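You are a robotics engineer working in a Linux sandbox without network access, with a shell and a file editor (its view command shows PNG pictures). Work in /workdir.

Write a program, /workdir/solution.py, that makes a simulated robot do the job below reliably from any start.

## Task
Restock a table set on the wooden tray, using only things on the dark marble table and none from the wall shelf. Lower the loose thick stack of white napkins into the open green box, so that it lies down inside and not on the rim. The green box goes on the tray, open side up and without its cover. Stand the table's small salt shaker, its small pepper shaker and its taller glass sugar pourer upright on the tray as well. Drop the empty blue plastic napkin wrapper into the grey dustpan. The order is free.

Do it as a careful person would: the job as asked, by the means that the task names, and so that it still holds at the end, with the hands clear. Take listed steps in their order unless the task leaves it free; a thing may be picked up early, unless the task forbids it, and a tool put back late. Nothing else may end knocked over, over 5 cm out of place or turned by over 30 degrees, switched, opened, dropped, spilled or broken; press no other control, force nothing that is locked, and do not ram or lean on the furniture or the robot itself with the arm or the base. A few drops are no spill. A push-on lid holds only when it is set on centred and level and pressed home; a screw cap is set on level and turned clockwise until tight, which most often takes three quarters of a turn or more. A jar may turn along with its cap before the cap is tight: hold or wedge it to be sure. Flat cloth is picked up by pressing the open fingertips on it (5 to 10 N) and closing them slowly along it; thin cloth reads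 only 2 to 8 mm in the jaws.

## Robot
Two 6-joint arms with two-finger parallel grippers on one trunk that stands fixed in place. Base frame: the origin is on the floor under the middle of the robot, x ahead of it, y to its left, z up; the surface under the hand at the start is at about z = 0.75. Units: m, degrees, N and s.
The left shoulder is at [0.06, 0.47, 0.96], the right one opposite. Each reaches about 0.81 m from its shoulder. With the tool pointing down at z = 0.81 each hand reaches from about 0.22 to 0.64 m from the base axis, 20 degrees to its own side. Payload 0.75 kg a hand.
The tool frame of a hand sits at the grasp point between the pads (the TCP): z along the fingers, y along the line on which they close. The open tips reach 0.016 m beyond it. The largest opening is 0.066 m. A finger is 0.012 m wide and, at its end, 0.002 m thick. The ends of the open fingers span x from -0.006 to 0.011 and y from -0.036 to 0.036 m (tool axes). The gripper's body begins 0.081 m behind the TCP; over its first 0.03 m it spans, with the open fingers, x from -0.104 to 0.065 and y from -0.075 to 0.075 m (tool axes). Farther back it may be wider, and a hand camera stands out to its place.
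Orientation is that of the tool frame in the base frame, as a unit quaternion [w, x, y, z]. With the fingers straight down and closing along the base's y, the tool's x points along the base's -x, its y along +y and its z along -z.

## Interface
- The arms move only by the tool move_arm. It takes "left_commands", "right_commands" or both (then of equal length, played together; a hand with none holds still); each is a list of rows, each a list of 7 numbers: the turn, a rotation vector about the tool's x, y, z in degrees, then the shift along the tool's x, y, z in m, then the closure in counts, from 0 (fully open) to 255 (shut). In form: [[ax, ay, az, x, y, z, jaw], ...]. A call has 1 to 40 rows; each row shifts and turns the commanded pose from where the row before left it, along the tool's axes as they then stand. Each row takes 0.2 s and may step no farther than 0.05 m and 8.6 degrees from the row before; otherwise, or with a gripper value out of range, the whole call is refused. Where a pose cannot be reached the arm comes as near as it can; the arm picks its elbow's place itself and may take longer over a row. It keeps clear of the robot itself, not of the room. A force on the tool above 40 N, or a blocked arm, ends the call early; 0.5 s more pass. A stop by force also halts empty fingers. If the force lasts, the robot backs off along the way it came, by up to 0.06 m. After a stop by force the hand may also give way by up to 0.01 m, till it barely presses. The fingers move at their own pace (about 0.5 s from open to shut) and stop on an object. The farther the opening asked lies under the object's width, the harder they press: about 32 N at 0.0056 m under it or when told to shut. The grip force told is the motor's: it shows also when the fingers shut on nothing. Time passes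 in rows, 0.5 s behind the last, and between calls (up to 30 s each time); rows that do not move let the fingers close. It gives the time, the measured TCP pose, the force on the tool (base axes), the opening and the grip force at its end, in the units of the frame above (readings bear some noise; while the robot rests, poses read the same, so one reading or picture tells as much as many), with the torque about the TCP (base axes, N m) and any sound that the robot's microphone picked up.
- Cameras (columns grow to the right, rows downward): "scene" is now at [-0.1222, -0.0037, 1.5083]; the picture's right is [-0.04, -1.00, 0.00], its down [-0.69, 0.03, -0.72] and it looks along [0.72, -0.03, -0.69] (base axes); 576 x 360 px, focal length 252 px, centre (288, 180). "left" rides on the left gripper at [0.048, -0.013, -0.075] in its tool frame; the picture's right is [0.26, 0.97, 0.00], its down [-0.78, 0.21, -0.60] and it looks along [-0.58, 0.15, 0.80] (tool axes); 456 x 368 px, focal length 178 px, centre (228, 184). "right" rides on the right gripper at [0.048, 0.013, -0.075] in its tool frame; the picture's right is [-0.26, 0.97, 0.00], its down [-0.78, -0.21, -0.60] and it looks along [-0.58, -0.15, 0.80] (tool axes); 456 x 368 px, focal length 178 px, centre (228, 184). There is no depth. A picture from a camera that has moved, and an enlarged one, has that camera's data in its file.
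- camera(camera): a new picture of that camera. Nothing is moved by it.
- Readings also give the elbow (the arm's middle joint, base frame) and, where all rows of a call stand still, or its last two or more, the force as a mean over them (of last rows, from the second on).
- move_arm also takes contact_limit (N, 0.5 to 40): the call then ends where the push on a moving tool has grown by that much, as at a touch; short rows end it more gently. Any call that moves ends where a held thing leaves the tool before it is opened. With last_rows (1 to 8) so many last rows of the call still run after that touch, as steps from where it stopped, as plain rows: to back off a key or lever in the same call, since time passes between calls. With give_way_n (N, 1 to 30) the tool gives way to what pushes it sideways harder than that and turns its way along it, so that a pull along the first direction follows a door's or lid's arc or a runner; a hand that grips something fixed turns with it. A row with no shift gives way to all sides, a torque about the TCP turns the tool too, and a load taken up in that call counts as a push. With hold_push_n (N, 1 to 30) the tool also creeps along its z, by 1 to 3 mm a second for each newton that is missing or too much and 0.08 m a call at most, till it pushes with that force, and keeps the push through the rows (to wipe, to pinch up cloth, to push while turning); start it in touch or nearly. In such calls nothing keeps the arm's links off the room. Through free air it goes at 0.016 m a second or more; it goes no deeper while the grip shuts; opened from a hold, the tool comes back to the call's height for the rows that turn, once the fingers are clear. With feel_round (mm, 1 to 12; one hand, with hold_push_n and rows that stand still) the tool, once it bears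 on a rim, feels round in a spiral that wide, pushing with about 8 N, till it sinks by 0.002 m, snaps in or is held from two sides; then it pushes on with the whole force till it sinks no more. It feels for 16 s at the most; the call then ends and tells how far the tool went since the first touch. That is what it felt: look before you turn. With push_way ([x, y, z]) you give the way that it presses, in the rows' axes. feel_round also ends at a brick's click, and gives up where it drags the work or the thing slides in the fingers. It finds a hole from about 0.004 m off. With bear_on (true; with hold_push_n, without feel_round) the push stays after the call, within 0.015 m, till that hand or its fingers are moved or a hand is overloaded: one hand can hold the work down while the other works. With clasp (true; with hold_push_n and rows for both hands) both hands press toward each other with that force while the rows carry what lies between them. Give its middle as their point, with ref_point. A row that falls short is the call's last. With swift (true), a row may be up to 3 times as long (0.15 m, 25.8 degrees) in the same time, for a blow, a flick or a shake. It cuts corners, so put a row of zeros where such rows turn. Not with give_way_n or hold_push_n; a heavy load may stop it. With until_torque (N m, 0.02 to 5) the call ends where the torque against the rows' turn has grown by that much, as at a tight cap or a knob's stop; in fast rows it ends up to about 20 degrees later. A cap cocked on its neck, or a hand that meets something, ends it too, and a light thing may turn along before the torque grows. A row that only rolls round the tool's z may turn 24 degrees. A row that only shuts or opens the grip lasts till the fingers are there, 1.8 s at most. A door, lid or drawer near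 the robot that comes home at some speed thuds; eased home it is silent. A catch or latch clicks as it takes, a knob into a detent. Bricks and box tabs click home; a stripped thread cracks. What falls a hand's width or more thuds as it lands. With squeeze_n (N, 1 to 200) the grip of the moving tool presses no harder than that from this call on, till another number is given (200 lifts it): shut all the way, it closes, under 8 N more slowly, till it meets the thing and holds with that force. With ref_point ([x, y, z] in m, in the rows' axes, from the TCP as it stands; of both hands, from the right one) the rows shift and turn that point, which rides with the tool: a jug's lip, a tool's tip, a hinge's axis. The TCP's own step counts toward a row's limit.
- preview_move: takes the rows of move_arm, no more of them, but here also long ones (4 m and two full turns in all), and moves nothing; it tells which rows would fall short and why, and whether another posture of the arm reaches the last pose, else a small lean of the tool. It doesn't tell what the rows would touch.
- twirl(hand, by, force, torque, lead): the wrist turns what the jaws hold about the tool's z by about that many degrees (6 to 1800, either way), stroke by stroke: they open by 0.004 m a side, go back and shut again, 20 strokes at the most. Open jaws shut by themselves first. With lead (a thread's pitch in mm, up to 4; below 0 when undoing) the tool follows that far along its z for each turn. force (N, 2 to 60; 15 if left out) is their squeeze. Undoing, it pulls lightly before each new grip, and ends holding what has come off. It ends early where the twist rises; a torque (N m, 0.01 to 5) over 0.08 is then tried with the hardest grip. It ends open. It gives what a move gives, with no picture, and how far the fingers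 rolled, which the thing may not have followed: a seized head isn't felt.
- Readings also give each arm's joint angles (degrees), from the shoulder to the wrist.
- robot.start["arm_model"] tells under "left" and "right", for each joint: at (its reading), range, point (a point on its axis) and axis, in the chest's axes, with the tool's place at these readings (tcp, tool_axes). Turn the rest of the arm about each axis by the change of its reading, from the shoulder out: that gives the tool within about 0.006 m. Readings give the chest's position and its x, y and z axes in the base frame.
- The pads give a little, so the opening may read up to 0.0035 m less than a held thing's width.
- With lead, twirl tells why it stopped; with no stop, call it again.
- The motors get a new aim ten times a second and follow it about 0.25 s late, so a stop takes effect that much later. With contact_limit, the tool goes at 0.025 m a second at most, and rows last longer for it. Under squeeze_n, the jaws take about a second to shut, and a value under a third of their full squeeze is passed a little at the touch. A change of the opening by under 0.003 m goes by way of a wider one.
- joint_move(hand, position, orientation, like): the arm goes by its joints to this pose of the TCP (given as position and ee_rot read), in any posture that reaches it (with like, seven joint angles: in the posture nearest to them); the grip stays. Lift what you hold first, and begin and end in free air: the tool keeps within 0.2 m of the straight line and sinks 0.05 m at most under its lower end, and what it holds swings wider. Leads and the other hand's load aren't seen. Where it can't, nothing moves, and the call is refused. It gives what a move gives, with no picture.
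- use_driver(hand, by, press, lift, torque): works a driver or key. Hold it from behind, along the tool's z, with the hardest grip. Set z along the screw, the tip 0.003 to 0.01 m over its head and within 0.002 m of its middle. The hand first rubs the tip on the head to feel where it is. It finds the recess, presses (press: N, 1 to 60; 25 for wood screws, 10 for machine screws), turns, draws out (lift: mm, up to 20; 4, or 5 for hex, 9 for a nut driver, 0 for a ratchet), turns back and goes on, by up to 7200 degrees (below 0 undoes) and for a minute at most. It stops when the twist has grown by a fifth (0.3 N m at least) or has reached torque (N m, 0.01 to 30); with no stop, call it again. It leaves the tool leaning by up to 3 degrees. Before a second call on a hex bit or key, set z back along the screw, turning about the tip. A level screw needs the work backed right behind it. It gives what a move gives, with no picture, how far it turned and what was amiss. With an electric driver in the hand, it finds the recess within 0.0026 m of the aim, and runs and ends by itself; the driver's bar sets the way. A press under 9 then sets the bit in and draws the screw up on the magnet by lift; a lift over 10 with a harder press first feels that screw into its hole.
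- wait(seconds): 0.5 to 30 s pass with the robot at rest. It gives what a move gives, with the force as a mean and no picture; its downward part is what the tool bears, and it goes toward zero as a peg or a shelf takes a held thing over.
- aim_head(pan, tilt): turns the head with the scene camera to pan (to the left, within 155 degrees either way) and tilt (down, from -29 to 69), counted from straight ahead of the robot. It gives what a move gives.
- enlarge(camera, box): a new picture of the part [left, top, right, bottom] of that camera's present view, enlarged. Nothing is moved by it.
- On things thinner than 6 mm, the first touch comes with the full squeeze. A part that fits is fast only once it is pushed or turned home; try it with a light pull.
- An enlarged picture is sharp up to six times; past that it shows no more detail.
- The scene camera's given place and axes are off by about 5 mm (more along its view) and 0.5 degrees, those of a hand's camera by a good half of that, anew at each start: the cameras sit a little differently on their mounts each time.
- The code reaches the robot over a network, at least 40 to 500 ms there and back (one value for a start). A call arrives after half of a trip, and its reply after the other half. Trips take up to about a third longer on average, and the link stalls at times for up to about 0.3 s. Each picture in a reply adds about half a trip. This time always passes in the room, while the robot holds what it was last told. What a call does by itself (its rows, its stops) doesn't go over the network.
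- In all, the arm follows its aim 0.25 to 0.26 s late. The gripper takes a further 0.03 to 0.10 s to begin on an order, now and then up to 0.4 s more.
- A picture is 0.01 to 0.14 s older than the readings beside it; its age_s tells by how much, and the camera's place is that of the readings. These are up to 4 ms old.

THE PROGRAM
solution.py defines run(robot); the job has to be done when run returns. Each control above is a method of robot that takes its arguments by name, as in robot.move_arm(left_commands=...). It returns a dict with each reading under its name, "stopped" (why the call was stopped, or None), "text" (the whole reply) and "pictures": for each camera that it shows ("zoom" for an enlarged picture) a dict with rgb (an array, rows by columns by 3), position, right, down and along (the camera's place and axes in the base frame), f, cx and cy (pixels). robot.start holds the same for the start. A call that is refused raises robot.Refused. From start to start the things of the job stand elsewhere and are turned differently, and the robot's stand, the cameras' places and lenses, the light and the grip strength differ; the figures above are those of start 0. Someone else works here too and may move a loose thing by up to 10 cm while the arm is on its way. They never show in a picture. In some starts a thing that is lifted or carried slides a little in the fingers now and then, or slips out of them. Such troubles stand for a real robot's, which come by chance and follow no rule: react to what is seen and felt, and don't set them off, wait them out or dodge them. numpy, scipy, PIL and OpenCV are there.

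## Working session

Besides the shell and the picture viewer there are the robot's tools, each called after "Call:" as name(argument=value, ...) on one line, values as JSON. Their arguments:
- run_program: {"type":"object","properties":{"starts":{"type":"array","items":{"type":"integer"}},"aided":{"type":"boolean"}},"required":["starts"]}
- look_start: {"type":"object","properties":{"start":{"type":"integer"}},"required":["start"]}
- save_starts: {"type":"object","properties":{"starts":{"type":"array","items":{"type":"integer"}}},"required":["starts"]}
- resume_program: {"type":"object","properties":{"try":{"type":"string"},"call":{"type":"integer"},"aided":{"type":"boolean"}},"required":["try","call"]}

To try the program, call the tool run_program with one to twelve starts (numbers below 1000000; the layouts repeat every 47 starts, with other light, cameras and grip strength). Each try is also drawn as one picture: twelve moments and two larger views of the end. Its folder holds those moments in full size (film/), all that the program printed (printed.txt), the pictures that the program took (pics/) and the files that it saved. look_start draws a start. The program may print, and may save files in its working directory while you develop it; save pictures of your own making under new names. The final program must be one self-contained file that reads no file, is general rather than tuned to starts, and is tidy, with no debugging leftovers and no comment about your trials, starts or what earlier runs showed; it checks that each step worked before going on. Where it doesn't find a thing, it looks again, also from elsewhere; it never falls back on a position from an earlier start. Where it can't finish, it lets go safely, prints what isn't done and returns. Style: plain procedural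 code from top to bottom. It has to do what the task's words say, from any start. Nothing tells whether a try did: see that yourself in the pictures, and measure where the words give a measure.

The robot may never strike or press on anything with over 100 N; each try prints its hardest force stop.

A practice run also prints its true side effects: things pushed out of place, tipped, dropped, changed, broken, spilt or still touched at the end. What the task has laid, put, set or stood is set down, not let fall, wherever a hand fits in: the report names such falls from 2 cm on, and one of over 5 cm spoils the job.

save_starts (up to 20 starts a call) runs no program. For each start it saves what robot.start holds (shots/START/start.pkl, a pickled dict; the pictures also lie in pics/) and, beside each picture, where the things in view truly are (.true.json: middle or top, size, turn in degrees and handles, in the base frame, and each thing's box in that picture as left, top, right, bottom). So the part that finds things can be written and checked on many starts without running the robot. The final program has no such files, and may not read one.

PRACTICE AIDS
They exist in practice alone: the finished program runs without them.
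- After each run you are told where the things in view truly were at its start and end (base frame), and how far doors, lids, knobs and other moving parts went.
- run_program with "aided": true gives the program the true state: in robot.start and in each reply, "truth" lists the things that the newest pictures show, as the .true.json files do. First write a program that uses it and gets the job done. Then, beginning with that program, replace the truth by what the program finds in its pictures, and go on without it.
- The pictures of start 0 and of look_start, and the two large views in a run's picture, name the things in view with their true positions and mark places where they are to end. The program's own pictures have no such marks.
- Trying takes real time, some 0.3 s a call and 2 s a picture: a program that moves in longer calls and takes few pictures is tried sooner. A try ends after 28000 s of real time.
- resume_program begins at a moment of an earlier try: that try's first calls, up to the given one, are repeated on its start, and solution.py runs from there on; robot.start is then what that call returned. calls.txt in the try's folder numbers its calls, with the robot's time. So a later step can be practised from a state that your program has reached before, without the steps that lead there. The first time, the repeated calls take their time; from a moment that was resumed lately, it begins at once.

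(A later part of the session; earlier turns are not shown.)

```bash
cd /workdir && cat dev/act.py
```

```text
# ------------------------------------------------------------ looking around
def travel(hand, p, R, step=0.04, lowest=0.0, opening=None):
    """Go over the things on the table to a tool pose. Returns why it stopped, if it did."""
    return follow(hand, route(hand, np.asarray(p, float), R, step, lowest), opening)


def park(hand):
    """Take a hand out of the head camera's view, with its arm in the usual posture."""
    home = np.array([0.22, 0.49 * SIDE[hand], 1.06])
    if arms[hand]["turned over"]:
        robot = state["robot"]
        shift(hand, UP * max(1.05 - tool_pose(hand)[0][2], 0))
        with suppress(robot.Refused):
            note(robot.joint_move(hand=hand, position=home.tolist(), orientation=[0, 0, 1, 0],
                                  like=robot.start[hand + "_joint angles"]))
        log("STOP unwound")  # DEV
    if np.linalg.norm(tool_pose(hand)[0] - home) > 0.03:
        travel(hand, home, pointing(0), lowest=0.95, opening=FULL_OPENING)


def take_over(hand):
    """Get the other arm out of this one's way."""
    park("left" if hand == "right" else "right")


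def head_view(point, radius=0.2, loads=True):
    """An enlarged head-camera picture around a point, with the arms and what they hold marked as hidden."""
    view = close_view(point, radius)
    link = cuboid(0.07, 0.07, -0.035, 0.035)
    for hand, arm in arms.items():
        (p, R), joints = tool_pose(hand), forward(hand, arm["q"])[3]
        parts = [finger_points(arm["opening"], 1), finger_points(arm["opening"], -1), GRIPPER_BODY]
        if loads and len(arm["load"]):
            parts.append(arm["load"] + 0.3 * (arm["load"] - arm["load"].mean(0)))
        for part in parts:
            view = hide(view, p + part @ R.T)
        for k in (1, 2):
            view = hide(view, np.r_[joints[k] + link, joints[k + 1] + link])
    return view


def find(name, view):
    """Look for a thing in a picture and note where it is. Says whether it was found."""
    if name not in JARS:
        found = find_wrapper(view) if name == "wrapper" else find_block(view, name)
    elif name in things:
        found = find_jar(view, name, things[name].get("tilt", 0))
    else:
        found = find_jar(view, name, 0) or find_jar(view, name, FALLEN)
    devfound(name, found, view)  # DEV
    if found:
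        things[name] = found
    return bool(found)


def glance(name):
    """Look for a thing about where it was last seen, from the head and from a hand that is near it."""
    p = things[name]["p"]
    near = [hand_view(hand) for hand in SIDE if np.linalg.norm(tool_pose(hand)[0] - p) < 0.25]
    if name in JARS:
        return any(find(name, view) for view in near) or find(name, head_view(p + UP * 0.06))
    return find(name, head_view(p + UP * 0.03)) or any(find(name, view) for view in near)


def unmoved(name, slack=0.012):
    """Whether a thing is still to be seen where it was."""
    before = things[name]
    return glance(name) and np.linalg.norm(things[name]["p"] - before["p"]) < slack


def look_again(name):
    """Find a thing and all the known ones anew, since a mishap may have moved them. Says whether that one was seen."""
    for hand in SIDE:
        park(hand)
    view = from_head(table_view())
    lost = {other: things.pop(other) for other in (*JARS, name) if other in things}
    # The shakers look alike, so the one that is not in question claims its place first.
    for other in sorted(FINDABLE, key=lambda other: other == name and JARS.get(name) is SHAKER):
        if other == name or other in things or other in lost:
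            find(other, view)
    seen = name in things
    things.update({other: thing for other, thing in lost.items() if other not in things})
    return seen


def search(name):
    """Look for a thing where it was, then all over the table from the head, then from both hands."""
    if name in things and glance(name):
        return True
    for hand in SIDE:
        park(hand)
    if name in things and glance(name) or look_again(name):
        return True
    last, found = things.pop(name, None), []
    for hand, side in SIDE.items():
        for x, y in ((0.24, 0.35), (0.42, 0.35), (0.42, 0.12), (0.24, 0.12)):
            travel(hand, [x, y * side, 1.0], pointing(0))
            if find(name, hand_view(hand)):
                found.append(things.pop(name))
        park(hand)
    if found or last:
        things[name] = max(found, key=lambda thing: thing["score"], default=last)
    return bool(found)


def survey():
    """Map the table and find the things on it with the head camera."""
    note(state["robot"].aim_head(pan=0, tilt=50))
    for hand in SIDE:
        park(hand)
    view = table_view()
    state["table colour"] = marble_colour(view)
    tray = find_block(from_head(view), "tray")
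    if tray:
        any_height = (0.1, 0.1, 0.02, 0, 0, 1)
        state["head error"] = fit_block(from_head(view), "tray", tray["p"], tray["yaw"], any_height, 0.015)["lift"]
        log("head error", state["head error"], tray["score"])  # DEV
    view = from_head(view)
    state["marble"], bare, _ = marble_pattern(view, view["hidden"])
    state["bare"], state["first view"] = bare > 0, view
    things["deck"] = {"p": UP * TABLE, "yaw": 0}
    for name in FINDABLE:
        find(name, view)
    devsave("survey", view)  # DEV


def calibrate(hand):
    """Find out how an arm's readings differ from the truth."""
    side = SIDE[hand]
    views = []
    for x, y, yaw, lean in ((0.33, 0.10, -60, 0), (0.33, 0.27, 20, -15), (0.42, 0.40, -10, 10)):
        move(hand, [x, y * side, 0.98], pointing(np.radians(yaw * side), np.radians(lean)), step=0.04)
        views.append(picture(hand))
    find_mount(hand, views + [state["robot"].start["pictures"][hand]])
    for view in views[::-1]:
        locate(hand, view)


# ------------------------------------------------------- holding, letting go
def grip(hand, least, most, rows=4, squeeze=200):
    """Shut the jaws. Says whether something of about the right width is in them."""
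    set_jaws(hand, 0, rows, squeeze_n=squeeze)
    return least < arms[hand]["opening"] < most


def holding(hand):
    return arms[hand]["opening"] > 0.0006


def let_go(hand, opening, back=0.09):
    """Open the jaws and draw the hand back and up."""
    set_jaws(hand, opening, 4)
    p, R = tool_pose(hand)
    away = UP - R[:, 2]
    move(hand, p + back * away / np.linalg.norm(away), R, step=0.015)


def hold_as(hand, name, held):
    """Note that a thing is in a hand, in that pose."""
    things.pop(name, None)
    ring = footprint(name, np.zeros(3), 0)
    arms[hand]["load"] = held[0] + np.r_[ring, ring + UP * SOLIDS[name][0][5]] @ held[1].T


def leave(hand, name, held):
    """Note that a held thing now stands under the hand."""
    at, axes = tool_pose(hand)
    things[name] = {"p": floor_under(at + axes @ held[0]), "yaw": yaw_of(axes @ held[1])}
    arms[hand]["load"] = NOTHING


def carry(hand, goal, holder):
    """Take a held thing to the tool pose `goal()` over its holder, even if that is moved. Says if it got there."""
    lowest = tool_pose(hand)[0][2] + 0.03
    for _ in range(4):
        stopped = travel(hand, *goal(), 0.025, lowest)
        if not holding(hand):
            return False
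        before = things[holder]["p"]
        if not stopped and (not glance(holder) or np.linalg.norm(things[holder]["p"] - before) < 0.012):
            return holding(hand)
    return False


def set_down(hand, p, R):
    """Lower the tool to a pose and a little beyond it, till what it holds bears on something. Says if it got down."""
    for allowed in (0.002, SLIDE, SLIDE):
        stopped = move(hand, p - UP * 0.003, R, step=0.005)
        bears = stopped or arms[hand]["force"][2] > 15
        if tool_pose(hand)[0][2] - p[2] < (SLIDE if bears else allowed):
            return holding(hand)
        if bears:
            break
    return False


def lower_load(hand):
    """Lower what a hand holds straight down till it bears on something."""
    p, R = tool_pose(hand)
    set_down(hand, p - UP * ((p + arms[hand]["load"] @ R.T)[:, 2].min() - TABLE), R)


def release(hand):
    """Set down whatever a hand may still hold, and let go of it."""
    if len(arms[hand]["load"]):
        lower_load(hand)
        arms[hand]["load"] = NOTHING
    if arms[hand]["jaw"]:
        let_go(hand, FULL_OPENING)


def put_back(hand, p, R):
    """Set down what the hand still holds where it was picked up or, if it can't get there, right where it is."""
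    if holding(hand):
        stopped = travel(hand, p + UP * 0.03, R, 0.025, tool_pose(hand)[0][2] + 0.01)
        if (stopped or not set_down(hand, p, R)) and holding(hand):
            lower_load(hand)


def put_on_tray(hand, name, held, spot, turn, opening):
    """Carry a gripped thing to a spot on the tray, turned so far from the tray's own heading, and set it down."""
    def over(height):
        return tool_for((on_tray(*spot) + UP * height, rot_z(things["tray"]["yaw"] + turn)), held)

    start = tool_pose(hand)
    state["set down"].discard(name)
    hold_as(hand, name, held)
    arrived = carry(hand, lambda: over(0.062), "tray")
    if arrived:
        move(hand, *over(0.045), step=0.012, within=0.002)
    if arrived and holding(hand) and set_down(hand, *over(0)):
        state["set down"].add(name)
    else:
        put_back(hand, *start)
    leave(hand, name, held)
    let_go(hand, opening)


# --------------------------------------------------------------- the wrapper
def wrapper_in_pan():
    pan = things["dustpan"]
    x, y, _ = (things["wrapper"]["p"] - pan["p"]) @ rot_z(pan["yaw"])
    log("wrapper in pan", round(x * 1000), round(y * 1000))  # DEV
    return -0.04 < x < 0.055 and abs(y) < 0.05


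def over_dustpan(hand, offset, R):
    """Take the wrapper to just over the dustpan, leaning the hand out if that is far. Says whether it got there."""
    glance("dustpan")
    pan = things["dustpan"]
    p = pan["p"] + 0.002 * heading(pan["yaw"]) + offset
    axis = np.cross(heading(bearing(hand, p)), UP)
    tilts = [from_vector(axis * lean) @ R for lean in np.radians(np.arange(0, 41, 4))]
    R = next((tilted for tilted in tilts if strain(hand, p + UP * 0.1, tilted) < 4), tilts[-1])
    if strain(hand, p + UP * 0.045, R) > 10 or all(move(hand, p + UP * 0.1, R, step=0.02) for _ in range(2)):
        return False
    move(hand, p + UP * 0.045, R, step=0.012)
    return True


def drop_wrapper(attempt):
    """Pinch the wrapper up from the table and let it fall into the dustpan."""
    hand, wrapper = "left", things["wrapper"]
    take_over(hand)
    offset, turn = (([-0.024, 0.022, 0], -5), ([-0.055, 0.005, 0], 80))[attempt % 2]
    offset = rot_z(wrapper["yaw"]) @ offset + UP * 0.018
    p, R = wrapper["p"] + offset, pointing(wrap(wrapper["yaw"] + np.radians(turn) + 0.7, np.pi) - 0.7)
    if travel(hand, p + UP * 0.1, R, opening=FULL_OPENING) or not unmoved("wrapper", 0.025):
        return
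    if move(hand, p + UP * 0.05, R, within=0.003) or not unmoved("wrapper", 0.025):
        return
    move(hand, p, R, step=0.008)
    if grip(hand, 0.0003, 0.03, 10) and not move(hand, p + UP * 0.1, R, step=0.015):
        if not over_dustpan(hand, offset, R) and arms[hand]["opening"] > 0.0002:
            travel(hand, p + UP * 0.02, R, 0.02, p[2] + 0.1)
    things["wrapper"]["p"] = floor_under(tool_pose(hand)[0] - offset)
    let_go(hand, FULL_OPENING, 0.12)
    park(hand)


# ------------------------------------------------------ shakers and the pourer
def stand_jar(name):
    """Take a shaker or the pourer by its cap and stand it on the tray."""
    hand = "right"
    take_over(hand)
    effort, spot, lean, yaw, end_yaw = plan_jar(hand, name)
    log("plan", name, round(effort, 1), np.degrees([lean, yaw, end_yaw]))  # DEV
    p, R = jar_grip(name, things[name]["p"], yaw, lean)
    if effort > 25 or travel(hand, p - 0.1 * R[:, 2], R, opening=FULL_OPENING) or not unmoved(name):
        return
    p, R = jar_grip(name, things[name]["p"], yaw, lean)
    if move(hand, p - 0.045 * R[:, 2], R, step=0.015, within=0.003) or not unmoved(name):
        return
    p, R = jar_grip(name, things[name]["p"], yaw, lean)
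    move(hand, p - 0.038 * R[:, 2], R, within=0.002)
    width = 2 * JARS[name][1, 0]
    if move(hand, p, R, step=0.008, within=0.003) or not grip(hand, width - 0.008, width + 0.01):
        return let_go(hand, FULL_OPENING)
    foot, axes = in_tool(hand, (things[name]["p"], rot_z(yaw)))
    turn = end_yaw - things["tray"]["yaw"]
    put_on_tray(hand, name, (foot * [1, 0, 1], axes), spot, turn, min(width + 0.02, FULL_OPENING))


def raise_jar(name):
    """Pinch a fallen jar's cap lightly and draw it up till the jar hangs upright, then set it down."""
    effort, hand, R = plan_raising(name)
    log("plan raising", name, round(effort, 1), hand, np.degrees(things[name]["yaw"]), R[:, 2], R[:, 1])  # DEV
    take_over(hand)
    width = 2 * JARS[name][1, 0]
    opening = min(width + 0.022, FULL_OPENING)
    arc = raising(name, R)
    if effort > 25 or travel(hand, arc[0][0] - 0.08 * R[:, 2], R, opening=opening):
        return
    hand_view(hand)
    move(hand, arc[0][0] - 0.04 * R[:, 2], R, step=0.015, within=0.002)
    if not move(hand, *arc[0], step=0.005) and grip(hand, width - 0.008, width + 0.012, 12, LIGHT_SQUEEZE[name]):
        top = arc[-1][0] + UP * 0.003
        if not follow(hand, arc[1:]) and not move(hand, top + UP * 0.009, R, step=0.004) and set_down(hand, top, R):
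            things[name] = {"p": floor_under(top), "yaw": 0}
            state["set down"].add(name)
    devshot("raised", things[name]["p"])  # DEV
    let_go(hand, opening)


# ----------------------------------------------------------------- the stack
def stack_lies_in_box():
    """Look into the box. Says whether the napkins lie down inside it."""
    view = head_view(things["box"]["p"] + UP * 0.04, 0.11)
    state["overhang"] = overhang(view)
    log("overhang", state["overhang"]); devsave("in box", view); devstack("check")  # DEV
    if state["overhang"] is None:
        return False
    things.pop("stack", None)
    return state["overhang"] < 0


def pinch_stack(hand, roll, yaw):
    """Pinch the stack's edge between its side and its top. Returns its pose in the hand, or None."""
    def pinch(opening, back, up):
        along = nearest_quarter(things["stack"]["yaw"], yaw)
        return edge_grip(things["stack"]["p"] - heading(along) * back + UP * up, along, roll, opening)

    if travel(hand, *pinch(PINCH_OPEN, 0.018, 0.05), opening=PINCH_OPEN) or not unmoved("stack"):
        return None
    if move(hand, *pinch(PINCH_OPEN, 0.018, 0.016), step=0.015, within=0.002) or not unmoved("stack"):
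        return None
    if not any(move(hand, *pinch(PINCH_OPEN, back, 0.003), step=0.005) for back in (0.018, 0)):
        move(hand, *pinch(PINCH_TOUCH, 0, 0), step=0.002, opening=PINCH_TOUCH)
        if grip(hand, 0.012, 0.03):
            return in_tool(hand, (things["stack"]["p"], rot_z(nearest_quarter(things["stack"]["yaw"], yaw))))
    return let_go(hand, PINCH_OPEN)


def measure_stack(hand, held):
    """The held stack's pose in the hand, from its bright top in the hand's camera and its outline in the head's.

    The box is looked at, too."""
    near = hand_view(hand)
    at, axes = tool_pose(hand)
    R = axes @ held[1]
    middle = at + axes @ held[0] + 0.017 * R[:, 2]
    far = head_view(middle - UP * 0.03, 0.13, loads=False)
    shape = BLOCKS["stack"][0] - UP * 0.017
    top, grey = shape[1::2], colours(near).mean(0)
    white = np.percentile(sample(grey, project(near, middle + top * [0.6, 0.6, 1] @ R.T)), 70)
    middle, R, score = fit_outline([(near, ramp(grey / white, 0.6, 0.9), top), (far, tint(far, "stack"), shape)],
                                   middle, R, np.array([0.008] * 3 + [0.15] * 3), 0.015)
    find("box", hide(far, middle + 1.08 * shape @ R.T))
    devair(hand, held, [near, far], middle, R, score)  # DEV
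    return in_tool(hand, (middle - 0.017 * R[:, 2], R)) if score > 0.4 else held


def lower_stack():
    """Pinch the stack by an edge and lower it into the box, far end first."""
    def dipped(gap, height):
        return tool_for(stack_in_box(nearest_quarter(things["box"]["yaw"], state["dip"]), gap, height), held)

    hand = "left"
    take_over(hand)
    effort, roll, yaw, state["dip"] = plan_stack()
    log("plan stack", round(effort, 1), np.degrees([roll, yaw, state["dip"]]))  # DEV
    held = pinch_stack(hand, roll, yaw) if effort < 25 else None
    if held is None:
        return
    devstack("gripped")  # DEV
    shift(hand, way_out(hand) + UP * 0.004, step=0.008)
    start = tool_pose(hand)
    hold_as(hand, "stack", held)
    ready = False
    if carry(hand, lambda: dipped(0.07, 0.085), "box"):
        held = measure_stack(hand, held)
        for _ in range(3):
            p, R = dipped(0.008, 0.074)
            move(hand, p, R, step=0.015, within=0.003)
            held = measure_stack(hand, held)
            ready = holding(hand) and np.linalg.norm(dipped(0.008, 0.074)[0] - p) < 0.006
            if ready or not holding(hand):
                break
    if not ready:
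        put_back(hand, *start)
        leave(hand, "stack", held)
        return let_go(hand, PINCH_OPEN)
    move(hand, *dipped(0.008, 0.068), step=0.005, within=0.0015)
    devstack("over")  # DEV
    for gap, height in ((0.006, 0.023), (-0.002, 0.02), (-0.002, 0.002)):
        if move(hand, *dipped(gap, height), step=0.004):
            break
        devstack(f"{gap} {height}")  # DEV
    leave(hand, "stack", held)
    p, R = tool_pose(hand)
    p = p + R[:, 1] * np.sign(R[2, 1]) * 0.004
    move(hand, p, R, step=0.001, opening=PINCH_TOUCH)
    devstack("opened")  # DEV
    move(hand, p - 0.09 * R[:, 2], R, step=0.01)


def press_stack():
    """Press the high end of the stack down into the box with the fingertips."""
    hand, box = "left", things["box"]
    take_over(hand)
    yaw = nearest_quarter(box["yaw"], state.get("dip", -np.pi / 2))
    R = pointing(yaw, np.radians(10))
    p = box["p"] - heading(yaw) * 0.034 + UP * 0.052
    if travel(hand, p + UP * 0.06, R, opening=0.03) or not unmoved("box"):
        return
    move(hand, p + UP * 0.05, R, within=0.002)
    move(hand, p + heading(yaw) * 0.004, R, step=0.005)
    devstack("pressed")  # DEV
    move(hand, p + UP * 0.1 - heading(yaw) * 0.03, R, step=0.015)


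# ------------------------------------------------------------------- the box
def box_on_tray():
    tray = things["tray"]
    edge = (footprint("box", things["box"]["p"], things["box"]["yaw"]) - tray["p"]) @ rot_z(tray["yaw"])
    return "box" in state["set down"] and np.all(np.abs(edge[:, :2]) < [0.12, 0.17])


def move_box():
    """Take the box by one wall and set it on the tray."""
    plans = box_plans()
    if not plans or plans[0][0] > 30:
        return
    _, hand, side, lean, yaw, spot, turn = plans[0]
    log("plan box", round(plans[0][0], 1), hand, side, np.degrees([lean, yaw, turn + things["tray"]["yaw"]]), spot)  # DEV
    take_over(hand)
    p, R = wall_grip(things["box"]["p"], yaw, side, lean)
    if travel(hand, p + UP * 0.06, R, opening=0.03) or not unmoved("box"):
        return
    if move(hand, p + UP * 0.027, R, step=0.015, within=0.002) or not unmoved("box"):
        return
    yaw = nearest_quarter(things["box"]["yaw"], yaw)
    p, R = wall_grip(things["box"]["p"], yaw, side, lean)
    if move(hand, p, R, step=0.008, within=0.002) or not grip(hand, 0.0006, 0.008):
        return let_go(hand, 0.025)
    put_on_tray(hand, "box", in_tool(hand, (things["box"]["p"], rot_z(yaw))), spot, turn, 0.025)
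    park(hand)


# ------------------------------------------------------------------- the job
# For each thing: what has to be found for it, and the step in words.
STEPS = {
    "wrapper": (("dustpan", "wrapper"), "drop the wrapper into the dustpan"),
    "pourer": (("tray", "pourer"), "stand the sugar pourer on the tray"),
    "salt": (("tray", "salt"), "stand the salt shaker on the tray"),
    "pepper": (("tray", "pepper"), "stand the pepper shaker on the tray"),
    "stack": (("box",), "lay the napkins into the green box"),
    "box": (("tray", "box"), "set the green box on the tray"),
}


def is_done(name):
    if name in JARS:
        return name in state["set down"] and is_on_tray(name)
    return {"wrapper": wrapper_in_pan, "stack": stack_lies_in_box, "box": box_on_tray}[name]()


def work_on(name, attempt):
    """Take the next step that a thing needs."""
    log("=====", name, attempt)  # DEV
    if name == "wrapper":
        drop_wrapper(attempt)
    elif name in JARS and things[name].get("tilt"):
        raise_jar(name)
    elif name in JARS:
        stand_jar(name)
    elif name == "box":
        move_box()
    elif state["overhang"] is not None:
        press_stack()
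    elif search("stack"):
        lower_stack()


def finish(name, attempts):
    """Look, and work on a thing till it is seen to be where it belongs. Says whether it is."""
    for attempt in range(attempts + 1):
        if not all(search(needed) for needed in STEPS[name][0]):
            return False
        if is_done(name):
            return True
        if attempt == attempts:
            return False
        if attempt:
            look_again(name)
        state["untouched"] = False
        try:
            work_on(name, attempt)
        except state["robot"].Refused as refusal:
            print("A move was refused:", refusal)
            for hand in SIDE:
                release(hand)


def run(robot):
    """Look round, then go through the steps till a whole pass finds nothing more to do."""
    begin(robot)
    survey()
    for hand in ("right", "left"):
        take_over(hand)
        calibrate(hand)
    for name in FINDABLE:
        if name not in things:
            search(name)
    for attempts in (5, 3, 2, 0):
        state["untouched"] = True
        missing = [name for name in DEV.get("jobs", STEPS) if not finish(name, attempts)]
        for hand in SIDE:
            park(hand)
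        if state["untouched"]:
            break
        log("FINAL")  # DEV
    print("Not done: " + "; ".join(STEPS[name][1] for name in missing) if missing else "All done.")
    devend()  # DEV
```

```bash
cd /workdir && grep -n -B14 -A14 "fell short" runs/054_start3008/log.txt | cut -c1-220 | head -80
```

```text
189-[152] found box head [ 0.357 -0.026  0.75 ] -45 s=0.99 
190-[153] t=263.8 r p=[ 0.3181 -0.0661  0.8324] err=[ 0.8 -0.6  0. ] rot=0.3 F=[4. 3. 5.] open=0.0301 grip=0.0 
191-locate right no match
192-[155] found box head [ 0.357 -0.026  0.75 ] -45 s=0.99 
193-[156] t=266.8 r p=[ 0.3182 -0.0664  0.8052] err=[ 1.1 -0.4 -0.1] rot=0.3 F=[4. 2. 5.] open=0.0301 grip=0.0 
194-[157] t=269.6 r p=[ 0.3177 -0.0662  0.803 ] jaws F=[-0. -0.  5.] open=0.0014 grip=32.8 
195-[160] t=282.6 r p=[ 0.5863 -0.023   0.8895] err=[ 2.8 -0.4 15.5] rot=1.7 F=[4. 4. 6.] open=0.0014 grip=33.0 
196-locate right surprise [ 1.7 -1.5  0.2] [ 0.3 -0.2  0.1] sd [3.  1.2 1.8]
197-[162] found tray head [ 0.625 -0.139  0.75 ] -0 s=0.82 
198-[163] t=286.0 r p=[ 0.5817 -0.0225  0.8564] err=[-0.4  0.3 -0.6] rot=0.5 F=[4. 4. 4.] open=0.0014 grip=32.9 
199-[164] t=288.7 r p=[ 0.5854 -0.0187  0.824 ] err=[ 3.3  4.1 14.9] rot=1.3 F=[-12. -14.  12.] open=0.0014 grip=32.5 
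200-[165] t=290.2 r p=[ 0.5859 -0.0187  0.8239] err=[ 3.8  4.1 14.8] rot=1.8 F=[ 5.  8. 16.] open=0.0014 grip=32.8 
201-[166] t=292.5 r p=[ 0.5856 -0.0183  0.8239] jaws F=[-0. -0. -0.] open=0.007 grip=0.1 
202-[167] t=294.4 r p=[ 0.5377 -0.0399  0.866 ] err=[-10.2 -11.  -38.9] rot=0.4 F=[15. 16. -8.] open=0.0251 grip=0.1 
203:STOP fell short
204-[169] t=300.3 r p=[ 0.2182 -0.4899  1.06  ] err=[-1.8  0.1  0. ] rot=0.9 F=[ 3.  1. -9.] open=0.0658 grip=0.0 
205-[170] found tray head [ 0.626 -0.138  0.75 ] -0 s=0.91 
206-[171] found box head [ 0.595 -0.081  0.759] 16 s=0.67 
207-FINAL
208-[172] found dustpan head [0.66 0.24 0.75] -0 s=0.77 
209-[173] found wrapper head [0.677 0.23  0.75 ] 93 s=1.00 
210-wrapper in pan 16 -10
211-[174] found tray head [ 0.626 -0.138  0.75 ] -0 s=0.92 
212-   jar score pourer 0 0.61
213-[175] found pourer head [ 0.668 -0.254  0.759] 0 s=0.61 
214-[176] found tray head [ 0.626 -0.138  0.75 ] -0 s=0.91 
215-   jar score salt 0 0.65
216-[177] found salt head [ 0.607 -0.181  0.759] 0 s=0.65 
217-[178] found tray head [ 0.626 -0.138  0.75 ] -0 s=0.92 
```

```bash
cd /workdir && grep -n "plan box" -A3 runs/054_start3008/log.txt | cut -c1-200; diff dev/v2/act.py dev/act.py; diff dev/v2/plan.py dev/plan.py; diff dev/v2/core.py dev/core.py; ls runs/054_start3008 runs/054_start3008/film; cat runs/054_start3008/printed.txt | tail -5; sed -n 160,170p runs/054_start3008/calls.txt | cut -c1-300
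```

```text
185:plan box 15.0 right 1 [ 50.  135.4  14.8] [-0.028   0.0613]
186-[148] t=252.8 l p=[0.2201 0.4899 1.0606] err=[ 0.1 -0.1  0.6] rot=0.4 F=[-3. -1. -9.] open=0.0654 grip=0.0 
187-[150] t=260.6 r p=[ 0.317  -0.0648  0.8642] err=[-0.3  0.7 -1.2] rot=0.1 F=[-13. -11.   2.] open=0.0301 grip=0.0 
188-locate right surprise [0.3 1.2 1.9] [0.3 0.  0.2] sd [3.8 2.5 2.2]
189c189
<     for allowed in (0.002, 0.012, 0.012):
---
>     for allowed in (0.002, SLIDE, SLIDE):
192c192
<         if tool_pose(hand)[0][2] - p[2] < (0.012 if bears else allowed):
---
>         if tool_pose(hand)[0][2] - p[2] < (SLIDE if bears else allowed):
4a5
> SLIDE = 0.02  # how far a carried thing may have slid down in the fingers
100c101
<     points = np.r_[hand_points(arms[hand]["opening"]), arms[hand]["load"]]
---
>     points = np.r_[hand_points(arms[hand]["opening"]), arms[hand]["load"], arms[hand]["load"] - SLIDE / 2 * UP @ axes]
runs/054_start3008:
calls.txt
film
film.png
log.txt
pics
printed.txt
solution.py
views.pkl

runs/054_start3008/film:
00_0s.png
01_22s.png
02_43s.png
03_62s.png
04_84s.png
05_105s.png
06_132s.png
07_158s.png
08_188s.png
09_224s.png
10_264s.png
11_307s.png
All done.
160 282.6 s move_arm
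161 282.9 s camera
162 284.3 s enlarge
163 286.0 s move_arm
164 288.7 s move_arm
165 290.2 s move_arm
166 292.5 s move_arm
167 294.4 s move_arm
168 298.8 s move_arm
169 300.3 s move_arm
170 300.5 s enlarge
```

```bash
cd /workdir && cat dev/see.py && sed -n 1,20p dev/plan.py
```

```text
# ------------------------------------------------------------ finding things
def cuboid(length, width, low, high, ahead=0.0):
    return np.array([[ahead + x * length / 2, y * width / 2, z] for x in (-1, 1) for y in (-1, 1) for z in (low, high)])


def ramp(values, low, high):
    return np.clip((values - low) / (high - low), 0, 1)


# Each thing's corners about the middle of its foot, the turn after which it looks the same, and how much of its
# outline has to be seen.
BLOCKS = {
    "stack": (cuboid(0.103, 0.103, 0, 0.034), np.pi / 2, 0.55),
    "box": (cuboid(0.116, 0.116, 0, 0.06), np.pi / 2, 0.45),
    "cover": (cuboid(0.11, 0.11, 0, 0.006), np.pi / 2, 0.5),
    "cream box": (np.r_[cuboid(0.119, 0.119, 0, 0.005), cuboid(0.116, 0.116, 0, 0.065)], np.pi / 2, 0.45),
    "tray": (np.r_[cuboid(0.26, 0.36, 0, 0.042), cuboid(0.08, 0.36, 0, 0.062)], np.pi, 0.5),
    "dustpan": (np.r_[cuboid(0.002, 0.245, 0, 0.004, 0.087), cuboid(0.05, 0.237, 0, 0.05, -0.058)], 2 * np.pi, 0.35),
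}
# Radius and height of a jar's rings: its crown, the top and foot of its cap's band, the shoulder and foot of its glass,
# and the top and foot of its filling.
SHAKER = np.array([[10, 86], [16.3, 80], [16.3, 67], [17.5, 55], [21, 2], [16.5, 50], [16.5, 6]]) / 1000
POURER = np.array([[14, 133], [27, 124.5], [27, 112.5], [29.5, 95], [33.5, 2], [27.5, 82], [27.5, 6]]) / 1000
JARS = {"pourer": POURER, "salt": SHAKER, "pepper": SHAKER}
FALLEN = np.radians(93)
FINDABLE = ("tray", "dustpan", "stack", "box", "cream box", "wrapper", *JARS)
TINTS = {
    "stack": lambda r, g, b: ramp(np.minimum(r, b), 1.3, 2.1) * ramp(g / r, 1.16, 1.06),
    "box": lambda r, g, b: ramp(g / r, 1.06, 1.2) * ramp(g / b, 0.92, 1.0),
    "cream box": lambda r, g, b: ramp(r, 1.15, 1.5) * ramp(r / b, 0.97, 1.04) * ramp(r / g, 1.3, 1.2),
    "tray": lambda r, g, b: ramp(r / b, 1.2, 1.8),
    "dustpan": lambda r, g, b: ramp(b / r, 1.07, 1.12) * ramp(b / r, 1.4, 1.25) * ramp(g, 0.7, 1.0) * ramp(g, 2.7, 2.3),
    "wrapper": lambda r, g, b: ramp(b / r, 1.3, 1.7),
    "not wood": lambda r, g, b: ramp(g / r, 0.85, 1.05),
    "yellow": lambda r, g, b: ramp(r / b, 1.3, 1.6) * ramp(r, 1.15, 1.45) * ramp(r / g, 1.0, 1.1),
}


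def colours(view):
    """A picture's red, green and blue as multiples of the marble's. Overexposed red counts as the highest of them."""
    if "colours" not in view:
        smooth = cv2.GaussianBlur(view["rgb"].astype(np.float32), (0, 0), 0.8)
        ratios = np.moveaxis((smooth + 4) / (view.get("table", state["table colour"]) + 4), -1, 0).astype(np.float32)
        ratios[0] = np.where(smooth[..., 0] > 246, ratios.max(0), ratios[0])
        view["colours"] = ratios
    return view["colours"]


def tint(view, name):
    """How much each pixel has the colour of a thing, from 0 to 1."""
    if name not in view:
        view[name] = TINTS[name](*colours(view))
    return view[name]


def in_sight(view, pixels):
    """Which pixels lie in a picture and are not marked as hidden."""
    height, width = view["rgb"].shape[:2]
    inside = np.all((pixels > 1) & (pixels < [width - 1, height - 1]), -1)
    if "hidden" in view:
        u, v = np.moveaxis(np.where(inside[..., None], pixels, 0).astype(int), -1, 0)
        inside &= ~view["hidden"][v, u]
    return inside


def hide(view, points):
    """Mark the part of a picture that a convex thing covers as hidden."""
    hull = cv2.convexHull(np.clip(project(view, points), -9999, 9999).astype(np.int32))
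    return dict(view, hidden=cv2.fillConvexPoly(view["hidden"].astype(np.uint8), hull, 1) > 0)


def outline(view, corners, p, R, count=90):
    """Points of a convex thing that lie on its outline in a picture, and the outward directions there."""
    pixels = project(view, p + corners @ R.T)
    ring = cv2.convexHull(pixels.astype(np.float32), returnPoints=False)[:, 0]
    a, b = ring, np.roll(ring, -1)
    ends = np.r_[0, np.cumsum(np.linalg.norm(corners[b] - corners[a], axis=1))]
    s = (np.arange(count) + 0.5) / count * ends[-1]
    k = np.searchsorted(ends, s) - 1
    points = corners[a[k]] + (corners[b[k]] - corners[a[k]]) * ((s - ends[k]) / np.diff(ends)[k])[:, None]
    along = pixels[b[k]] - pixels[a[k]]
    return points, along[:, ::-1] * [1, -1] / np.linalg.norm(along, axis=1, keepdims=True)


def fit_outline(looks, p, R, spread, reach):
    """Move a thing, within about `spread` (shift, turn), till its outline meets the edges in some tinted pictures.

    Each look is a view, its tinted picture and the corners of what is tinted. Colours bleed a little beyond an edge;
    by how much is fitted as well. Returns the thing's place, its axes and the share of its outline on an edge."""
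    def posed(x):
        return p + x[:3] * spread[:3], from_vector(x[3:6] * spread[3:]) @ R

    def gaps(x):
        at, axes = posed(x)
        return np.concatenate([np.sum((project(view, at + points @ axes.T) - edge) * way, 1)
                               for view, points, edge, way in matches]) + x[6] * 0.0005

    x = np.zeros(7)
    for search in (reach, reach * 0.6, reach * 0.3, 0.006, 0.005):
        at, axes = posed(x)
        matches, visible = [], 0
        for view, image, corners in looks:
            points, out = outline(view, corners, at, axes)
            scale = view["f"] / np.linalg.norm(at + points @ axes.T - view["position"], axis=1, keepdims=True)
            pixels = project(view, at + points @ axes.T)
            probes = pixels[:, None] + (np.linspace(-1.3, 1.3, 53) * search * scale)[..., None] * out[:, None]
            sums = np.cumsum(sample(image, probes), 1)
            steps = (2 * sums[:, 6:-6] - sums[:, :-12] - sums[:, 12:]) / 6
            seen = in_sight(view, probes)
            steps *= seen[:, :-12] & seen[:, 6:-6] & seen[:, 12:]
            best = (steps * (1 - 0.3 * np.linspace(-1, 1, 41) ** 2)).argmax(1)
            good = steps[np.arange(len(best)), best] > 0.3
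            edge = (probes[np.arange(len(best)), best + 6] + probes[np.arange(len(best)), best + 7]) / 2
            matches.append((view, points[good], edge[good], (out / scale)[good]))
            visible += max(in_sight(view, pixels).sum(), len(best) / 2)
        x = least_squares(lambda x: np.r_[np.arctan(gaps(x) / (search / 3)), x], x, max_nfev=15).x
    return *posed(x), np.sum(np.abs(gaps(x)) < 0.0025) / visible


def blobs(view, image, z, width):
    """The patches of a tinted picture that are at least so wide on the map, each as its points at the level z."""
    flat = (cv2.blur(top_down(view, image, z), (3, 3)) > 0.5).astype(np.uint8)
    disc = cv2.getStructuringElement(cv2.MORPH_ELLIPSE, (int(width / MAP_STEP) | 1,) * 2)
    count, labels = cv2.connectedComponents(cv2.morphologyEx(flat, cv2.MORPH_OPEN, disc))
    return [map_points(np.argwhere(labels == k), z) for k in range(1, count)]


def yaw_of(R):
    return np.arctan2(R[1, 0], R[0, 0])


def fit_block(view, name, p, yaw, spread=(0.1, 0.1, 0.001, 0, 0, 1), reach=0.03):
    """Fit a thing that stands at the level of p to a picture."""
    corners, period, _ = BLOCKS[name]
    colour = {"cover": "box", "box": "not wood" if p[2] > TABLE + 0.005 else "box"}.get(name, name)
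    at, R, score = fit_outline([(view, tint(view, colour), corners)], p, rot_z(yaw), np.array(spread), reach)
    return {"p": cast(view, project(view, at), p[2]), "yaw": wrap(yaw_of(R), period), "score": score,
            "lift": at[2] - p[2]}


def fit_patch(view, name, patch):
    """The best fit of a thing to a patch of its colour."""
    corners, period, _ = BLOCKS[name]
    p = np.r_[cast(view, project(view, patch.mean(0)), TABLE + corners[:, 2].max() / 2)[:2], TABLE]
    if name == "box":
        p = floor_under(p)
    fits = [fit_block(view, name, p, yaw) for yaw in np.arange(0, period - 0.01, np.pi / 6)]
    best = max(fits, key=lambda fit: fit["score"])
    return fit_block(view, name, best["p"], best["yaw"], reach=0.012)


def find_block(view, name):
    """The stack, a box, the tray or the dustpan as it stands, or None. Where it was last seen is tried first."""
    corners, _, needed = BLOCKS[name]
    best, last = None, things.get(name)
    if last:
        fit = fit_block(view, name, last["p"], last["yaw"], (0.003, 0.003, 0.001, 0, 0, 0.05), 0.012)
        if fit["score"] > needed:
            best, needed = fit, fit["score"] + 0.15
    needed, size = max(needed, 0.5), np.ptp(corners, axis=0)[:2]
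    for width in (0.02, 0.06) if needed < 1 else ():
        for patch in blobs(view, tint(view, name), TABLE + corners[:, 2].max() / 2, width):
            near = not last or np.linalg.norm(patch.mean(0) - last["p"]) < 0.2
            if near and 0.15 < len(patch) * MAP_STEP**2 / size.prod() < 2.6:
                fit = fit_patch(view, name, patch)
                if TABLE_EDGE + size.min() / 2 < fit["p"][0] < FAR_LIMIT and fit["score"] > needed:
                    if name != "box" or fit["score"] > fit_patch(view, "cover", patch)["score"]:
                        best, needed = fit, fit["score"]
        if best:
            break
    return best


def find_wrapper(view):
    """The middle of the wrapper, and the heading from its blue end to its yellow-edged mouth, or None."""
    level = TABLE + 0.014
    patches = blobs(view, tint(view, "wrapper"), level, 0.012)
    if not patches:
        return None
    largest = max(patches, key=len).mean(0)
    blue = np.concatenate([patch for patch in patches if np.linalg.norm(patch.mean(0) - largest) < 0.13])
    if len(blue) * MAP_STEP**2 < 0.004:
        return None
    m = cv2.moments(cv2.convexHull(blue[:, :2].astype(np.float32)))
    middle = np.array([m["m10"] / m["m00"], m["m01"] / m["m00"], TABLE])
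    yaw = np.arctan2(2 * m["mu11"], m["mu20"] - m["mu02"]) / 2 + np.pi / 2
    yellow = map_points(np.argwhere(top_down(view, tint(view, "yellow"), level) > 0.5))
    ahead, aside, _ = ((yellow[distances(yellow, ("wrapper", "dustpan")) > 0.04] - middle) @ rot_z(yaw)).T
    if np.sign(ahead[(np.abs(aside) < 0.08) & (np.abs(np.abs(ahead) - 0.085) < 0.045)]).sum() < 0:
        yaw -= np.pi
    return {"p": middle + 0.037 * heading(yaw), "yaw": yaw, "score": 1}


def edge_field(view, blur):
    """Each pixel's edge as a complex number: twice the angle of its normal, and from 0 to 1 how clear it is."""
    if ("edges", blur) not in view:
        slopes = np.array([cv2.Sobel(c, -1, 1, 0) + 1j * cv2.Sobel(c, -1, 0, 1) for c in np.log(colours(view))]) / 8
        square = (slopes**2).mean(0)
        parts = cv2.GaussianBlur(np.dstack([square.real, square.imag, (np.abs(slopes) ** 2).mean(0)]), (0, 0), blur)
        view["edges", blur] = (parts[..., 0] + 1j * parts[..., 1]) / (parts[..., 2] + 0.0004)
    return view["edges", blur]


def shades(view, points):
    """The logarithms of a picture's colours where some points show in it, and 0 where they don't."""
    pixels = project(view, points)
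    return np.log([sample(channel, pixels) for channel in colours(view)]) * in_sight(view, pixels)


def wrong_colours(view, name, filling, cap, fallen):
    """How much the colours at some rows of points on a jar's filling and cap speak against its being there.

    A fallen jar's cap gleams somewhere, and neither it nor the filling was there in the first view."""
    by_head = "table" not in view
    if not fallen:
        green = shades(view, filling[:, :, 2])[1]
        off = green + 0.25 * by_head * (green != 0) if name == "pepper" else -green
        return (0.4 if by_head else 0.1) * ramp(off.mean(1), 0.1, 0.35)
    light, gleam = shades(view, filling), shades(view, cap)[2]
    if name == "pepper":
        right = ramp(light[1], 0.7, 0.5) * (ramp(np.abs(light[0] - light[2] - 0.15), 0.15, 0.1) if by_head else 1)
    else:
        right = ramp(light.min(0), 0.2, 0.5)
    if by_head:
        right *= ramp(np.abs(light - shades(state["first view"], filling)).max(0), 0.06, 0.15)
        gleam -= np.maximum(shades(state["first view"], cap)[2] - 0.1, 0)
    gleam = np.sort(np.where(in_sight(view, project(view, cap)), gleam, 0.35).reshape(len(cap), -1))[:, -3:].mean(1)
    # A highlight may cover two points of each row.
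    return 0.4 * (1 - np.sort(right)[..., 2:].mean((1, 2))) + 0.2 * ramp(gleam, 0.45, 0.25)


def jar_score(view, name, middles, yaw, tilt, blur):
    """How well a jar at each of some places, tipped so far toward `yaw`, explains a picture: 1 at the most."""
    rings, axis = JARS[name], heading(yaw) * np.sin(tilt) + UP * np.cos(tilt)
    feet = middles + np.sin(tilt) * (UP * rings[4, 0] - heading(yaw) * rings[0, 1] / 2)
    height = ((view["position"] - feet) @ axis)[:, None]
    toward = view["position"] - feet - height * axis
    distance = np.linalg.norm(toward, axis=1, keepdims=True)
    frames = np.stack([toward / distance, np.cross(axis, toward / distance), np.broadcast_to(axis, feet.shape)], 1)

    near = np.radians(np.linspace(-70, 70, 6))
    arcs = [(ring, a) for ring in rings[1:] for a in near]
    arcs += [(rings[k], np.pi + 1.15 * a) for k, n in ((0, 6), (1, 12)) for a in np.linspace(near[0], near[-1], n)]
    walls = [(rings[k] + (rings[k + 1] - rings[k]) * (i + 0.5) / count, side)
             for k, count in ((1, 3), (3, 6), (5, 6)) for i in range(count) for side in (1, -1)]
    radius, z = np.array([ring for ring, _ in arcs + walls]).T
    on_wall = np.arange(len(z)) >= len(arcs)
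    angle = np.array([a for _, a in arcs + walls]) * np.where(on_wall, np.arccos(np.minimum(radius / distance, 1)), 1)
    x, y = radius * np.cos(angle), radius * np.sin(angle)
    points = feet[:, None] + np.stack([x, y, z + 0 * x], -1) @ frames
    pixels = project(view, points)
    along = np.where(on_wall[:, None], 0.02 * UP, np.stack([-y, x, 0 * x], -1))
    way = (project(view, points + 0.05 * along @ frames) - pixels) @ [1, 1j] + 1e-9
    share = (rings[1, 1] - z) / (height - z)
    behind_cap = (z <= rings[3, 1]) & (height > rings[1, 1]) \
        & (np.hypot(x + share * (distance - x), y - share * y) < rings[1, 0] - 0.001)
    seen = in_sight(view, pixels) & ~behind_cap
    u, v = np.moveaxis(np.where(seen[..., None], pixels, 0).astype(int), -1, 0)
    fit = -(edge_field(view, blur)[v, u] * np.conj(way) / way).real * seen

    rows = np.r_[rings[5] * [[1, 0.25], [1, 0.5], [1, 0.75]], np.linspace(rings[1], rings[2], 3)]
    front = np.array([[r * heading(a) + UP * h for a in np.linspace(-0.8, 0.8, 5)] for r, h in rows])
    filling, cap = np.split(feet[:, None, None] + front @ frames[:, None], 2, axis=1)
    return fit.sum(1) / np.maximum(seen.sum(1), 0.7 * len(z)) - wrong_colours(view, name, filling, cap, tilt)


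def find_jar(view, name, tilt):
    """A shaker or the pourer, upright or fallen, or None. Near where it was last seen, if it was."""
    def grid(low, high, step):
        xy = np.mgrid[low[0]:high[0]:step, low[1]:high[1]:step].reshape(2, -1).T
        return floor_under(np.c_[xy, np.zeros(len(xy))])

    if tilt:
        reach, step, blur, height, room, candidates = 0.03, 0.006, 3, 0.02, 0.012, 6
        yaws, turns = np.radians(np.arange(0, 360, 10)), np.radians(np.arange(-8, 9, 2))
        if name in things:
            yaws = things[name]["yaw"] + yaws[:5] - yaws[2]
        for other, rings in JARS.items():
            if other != name and other in things and not things[other].get("tilt"):
                view = hide(view, things[other]["p"] + [r * heading(a) + UP * h for r, h in rings for a in range(19)])
    else:
        reach, step, blur, height, room, candidates = 0.13, 0.004, 2, JARS[name][1, 1], 0.005, 4
        yaws = turns = np.zeros(1)
    last, reach = (things[name]["p"], reach) if name in things else (UP * TABLE, 1)
    places = grid(np.maximum(last - reach, [TABLE_EDGE, -0.7, 0]), np.minimum(last + reach, [FAR_LIMIT, 0.4, 0]), step)
    places = places[in_sight(view, project(view, places + UP * height))
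                    & (distances(places + UP * 0.03, (name, "wrapper")) > room)]
    if not len(places):
        return None
    parts = np.array_split(places, len(places) // 2000 + 1)
    scores = np.array([np.concatenate([jar_score(view, name, part, yaw, tilt, blur) for part in parts])
                       for yaw in yaws])
    found = []
    for _ in range(candidates):
        i, k = np.unravel_index(scores.argmax(), scores.shape)
        scores[np.ix_(np.abs(wrap(yaws - yaws[i])) < 0.5, np.linalg.norm(places - places[k], axis=1) < 0.015)] = -1
        fine = grid(places[k] - 0.007, places[k] + 0.007, 0.0008)
        elsewhere = ramp(np.linalg.norm(fine - last, axis=1), 0.012, 0.02)
        for yaw in yaws[i] + turns:
            close = jar_score(view, name, fine, yaw, tilt, 1) - 0.06 * elsewhere
            found.append({"p": fine[close.argmax()], "yaw": yaw, "tilt": tilt, "score": close.max()})
    best = max(found, key=lambda f: f["score"])
    log("   jar score", name, round(tilt), round(best["score"], 2))  # DEV
    needed = (0.22 if tilt else 0.43) if "table" not in view or tilt and name in things else 0.46
    return best if best["score"] > needed else None


def overhang(view):
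    """How far the napkins seem to reach beyond the box's walls: 0 or less if they lie down, None if it is empty."""
    box = things["box"]
    for patch in blobs(view, tint(view, "stack"), box["p"][2] + 0.037, 0.01):
        out = np.abs((patch - box["p"]) @ rot_z(box["yaw"]))[:, :2].max(1)
        if np.sum(out < 0.05) * MAP_STEP**2 > 0.002:
            return np.percentile(out, 99) - 0.058
    return None


# ------------------------------------------------------------------ planning
TRAY_FLOOR = TABLE + 0.009
SLIDE = 0.02  # how far a carried thing may have slid down in the fingers
# What each thing takes up: middle (x, y), half length, half width, rounding and height, in its own axes.
SOLIDS = {
    "deck": [(0, 0, 0.18, 0.7, 0, 0.085)],
    "stack": [(0, 0, 0.052, 0.052, 0, 0.034)],
    "box": [(0, 0, 0.058, 0.058, 0, 0.06)],
    "cream box": [(0, 0, 0.06, 0.06, 0, 0.07), (0, 0, 0.02, 0.02, 0.025, 0.14)],
    "tray": [(0.122, 0, 0.008, 0.18, 0, 0.042), (-0.122, 0, 0.008, 0.18, 0, 0.042),
             (0, 0.172, 0.13, 0.008, 0, 0.062), (0, -0.172, 0.13, 0.008, 0, 0.062)],
    "dustpan": [(0, 0, 0.085, 0.123, 0, 0.05), (-0.145, 0, 0.066, 0.014, 0, 0.064)],
    "wrapper": [(0, 0, 0.08, 0.09, 0, 0.042)],
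    "pourer": [(0, 0, 0, 0, 0.034, 0.135)],
    "salt": [(0, 0, 0, 0, 0.021, 0.088)],
    "pepper": [(0, 0, 0, 0, 0.021, 0.088)],
}
FALLEN_SOLIDS = {name: [(0, 0, rings[0, 1] / 2, rings[3, 0], 0, 2 * rings[4, 0])] for name, rings in JARS.items()}
```

View /workdir/runs/054_start3008/film.png

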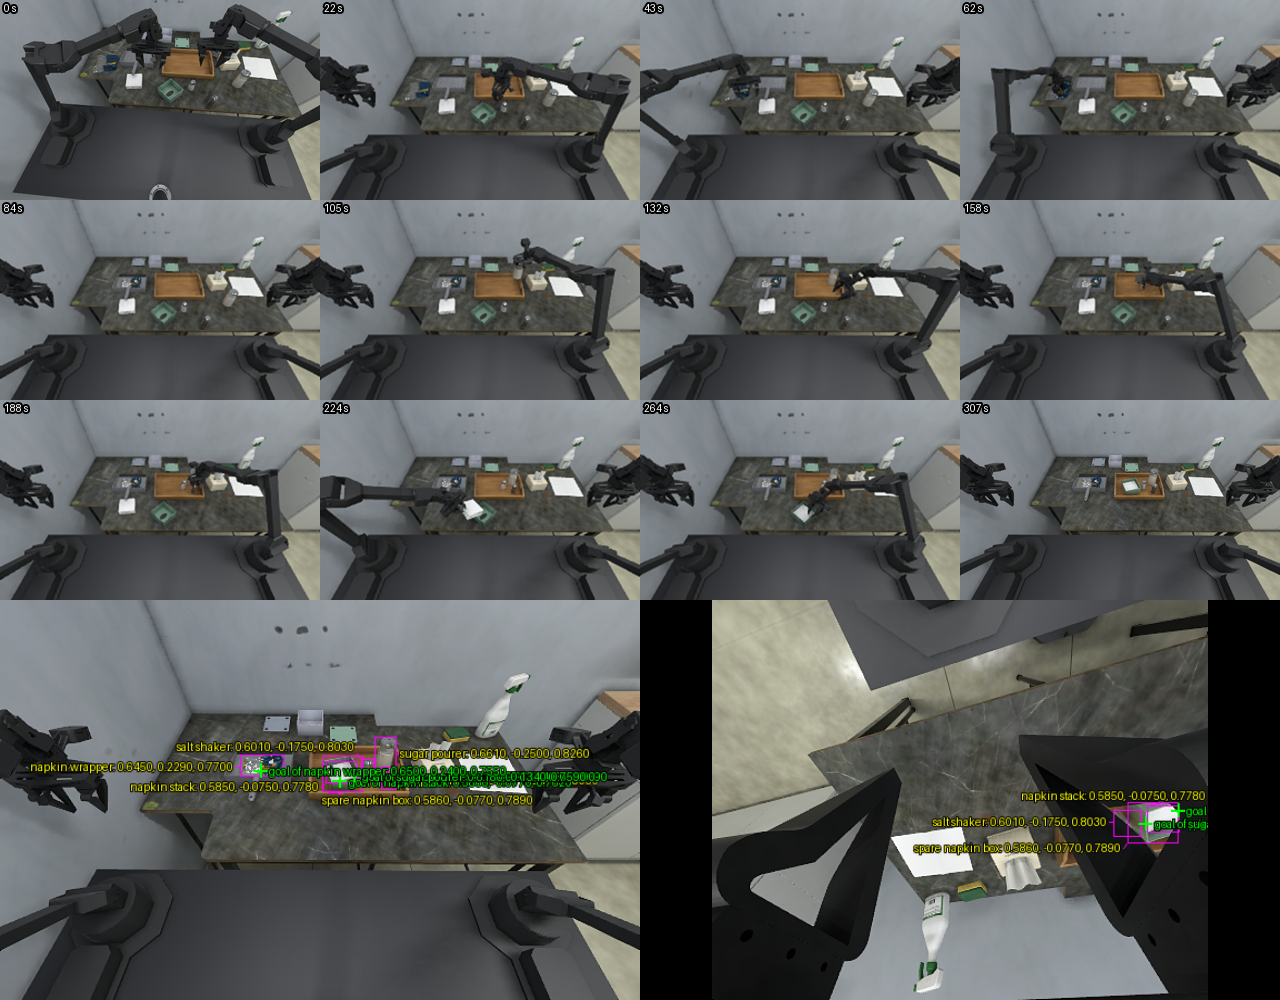

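```bash
cd /workdir && cp solution.py dev/solution_v3_dev.py && cat > solution.py <<'EOF'
import numpy as np
def run(robot):
    s = robot.start
    print(s["text"])
    r = robot.camera(camera="scene")
    for t in r.get("truth", []):
        print(t)
    r = robot.enlarge(camera="scene", box=[250, 90, 410, 190])
    r = robot.camera(camera="right")
EOF
```

```text
(no output)
```

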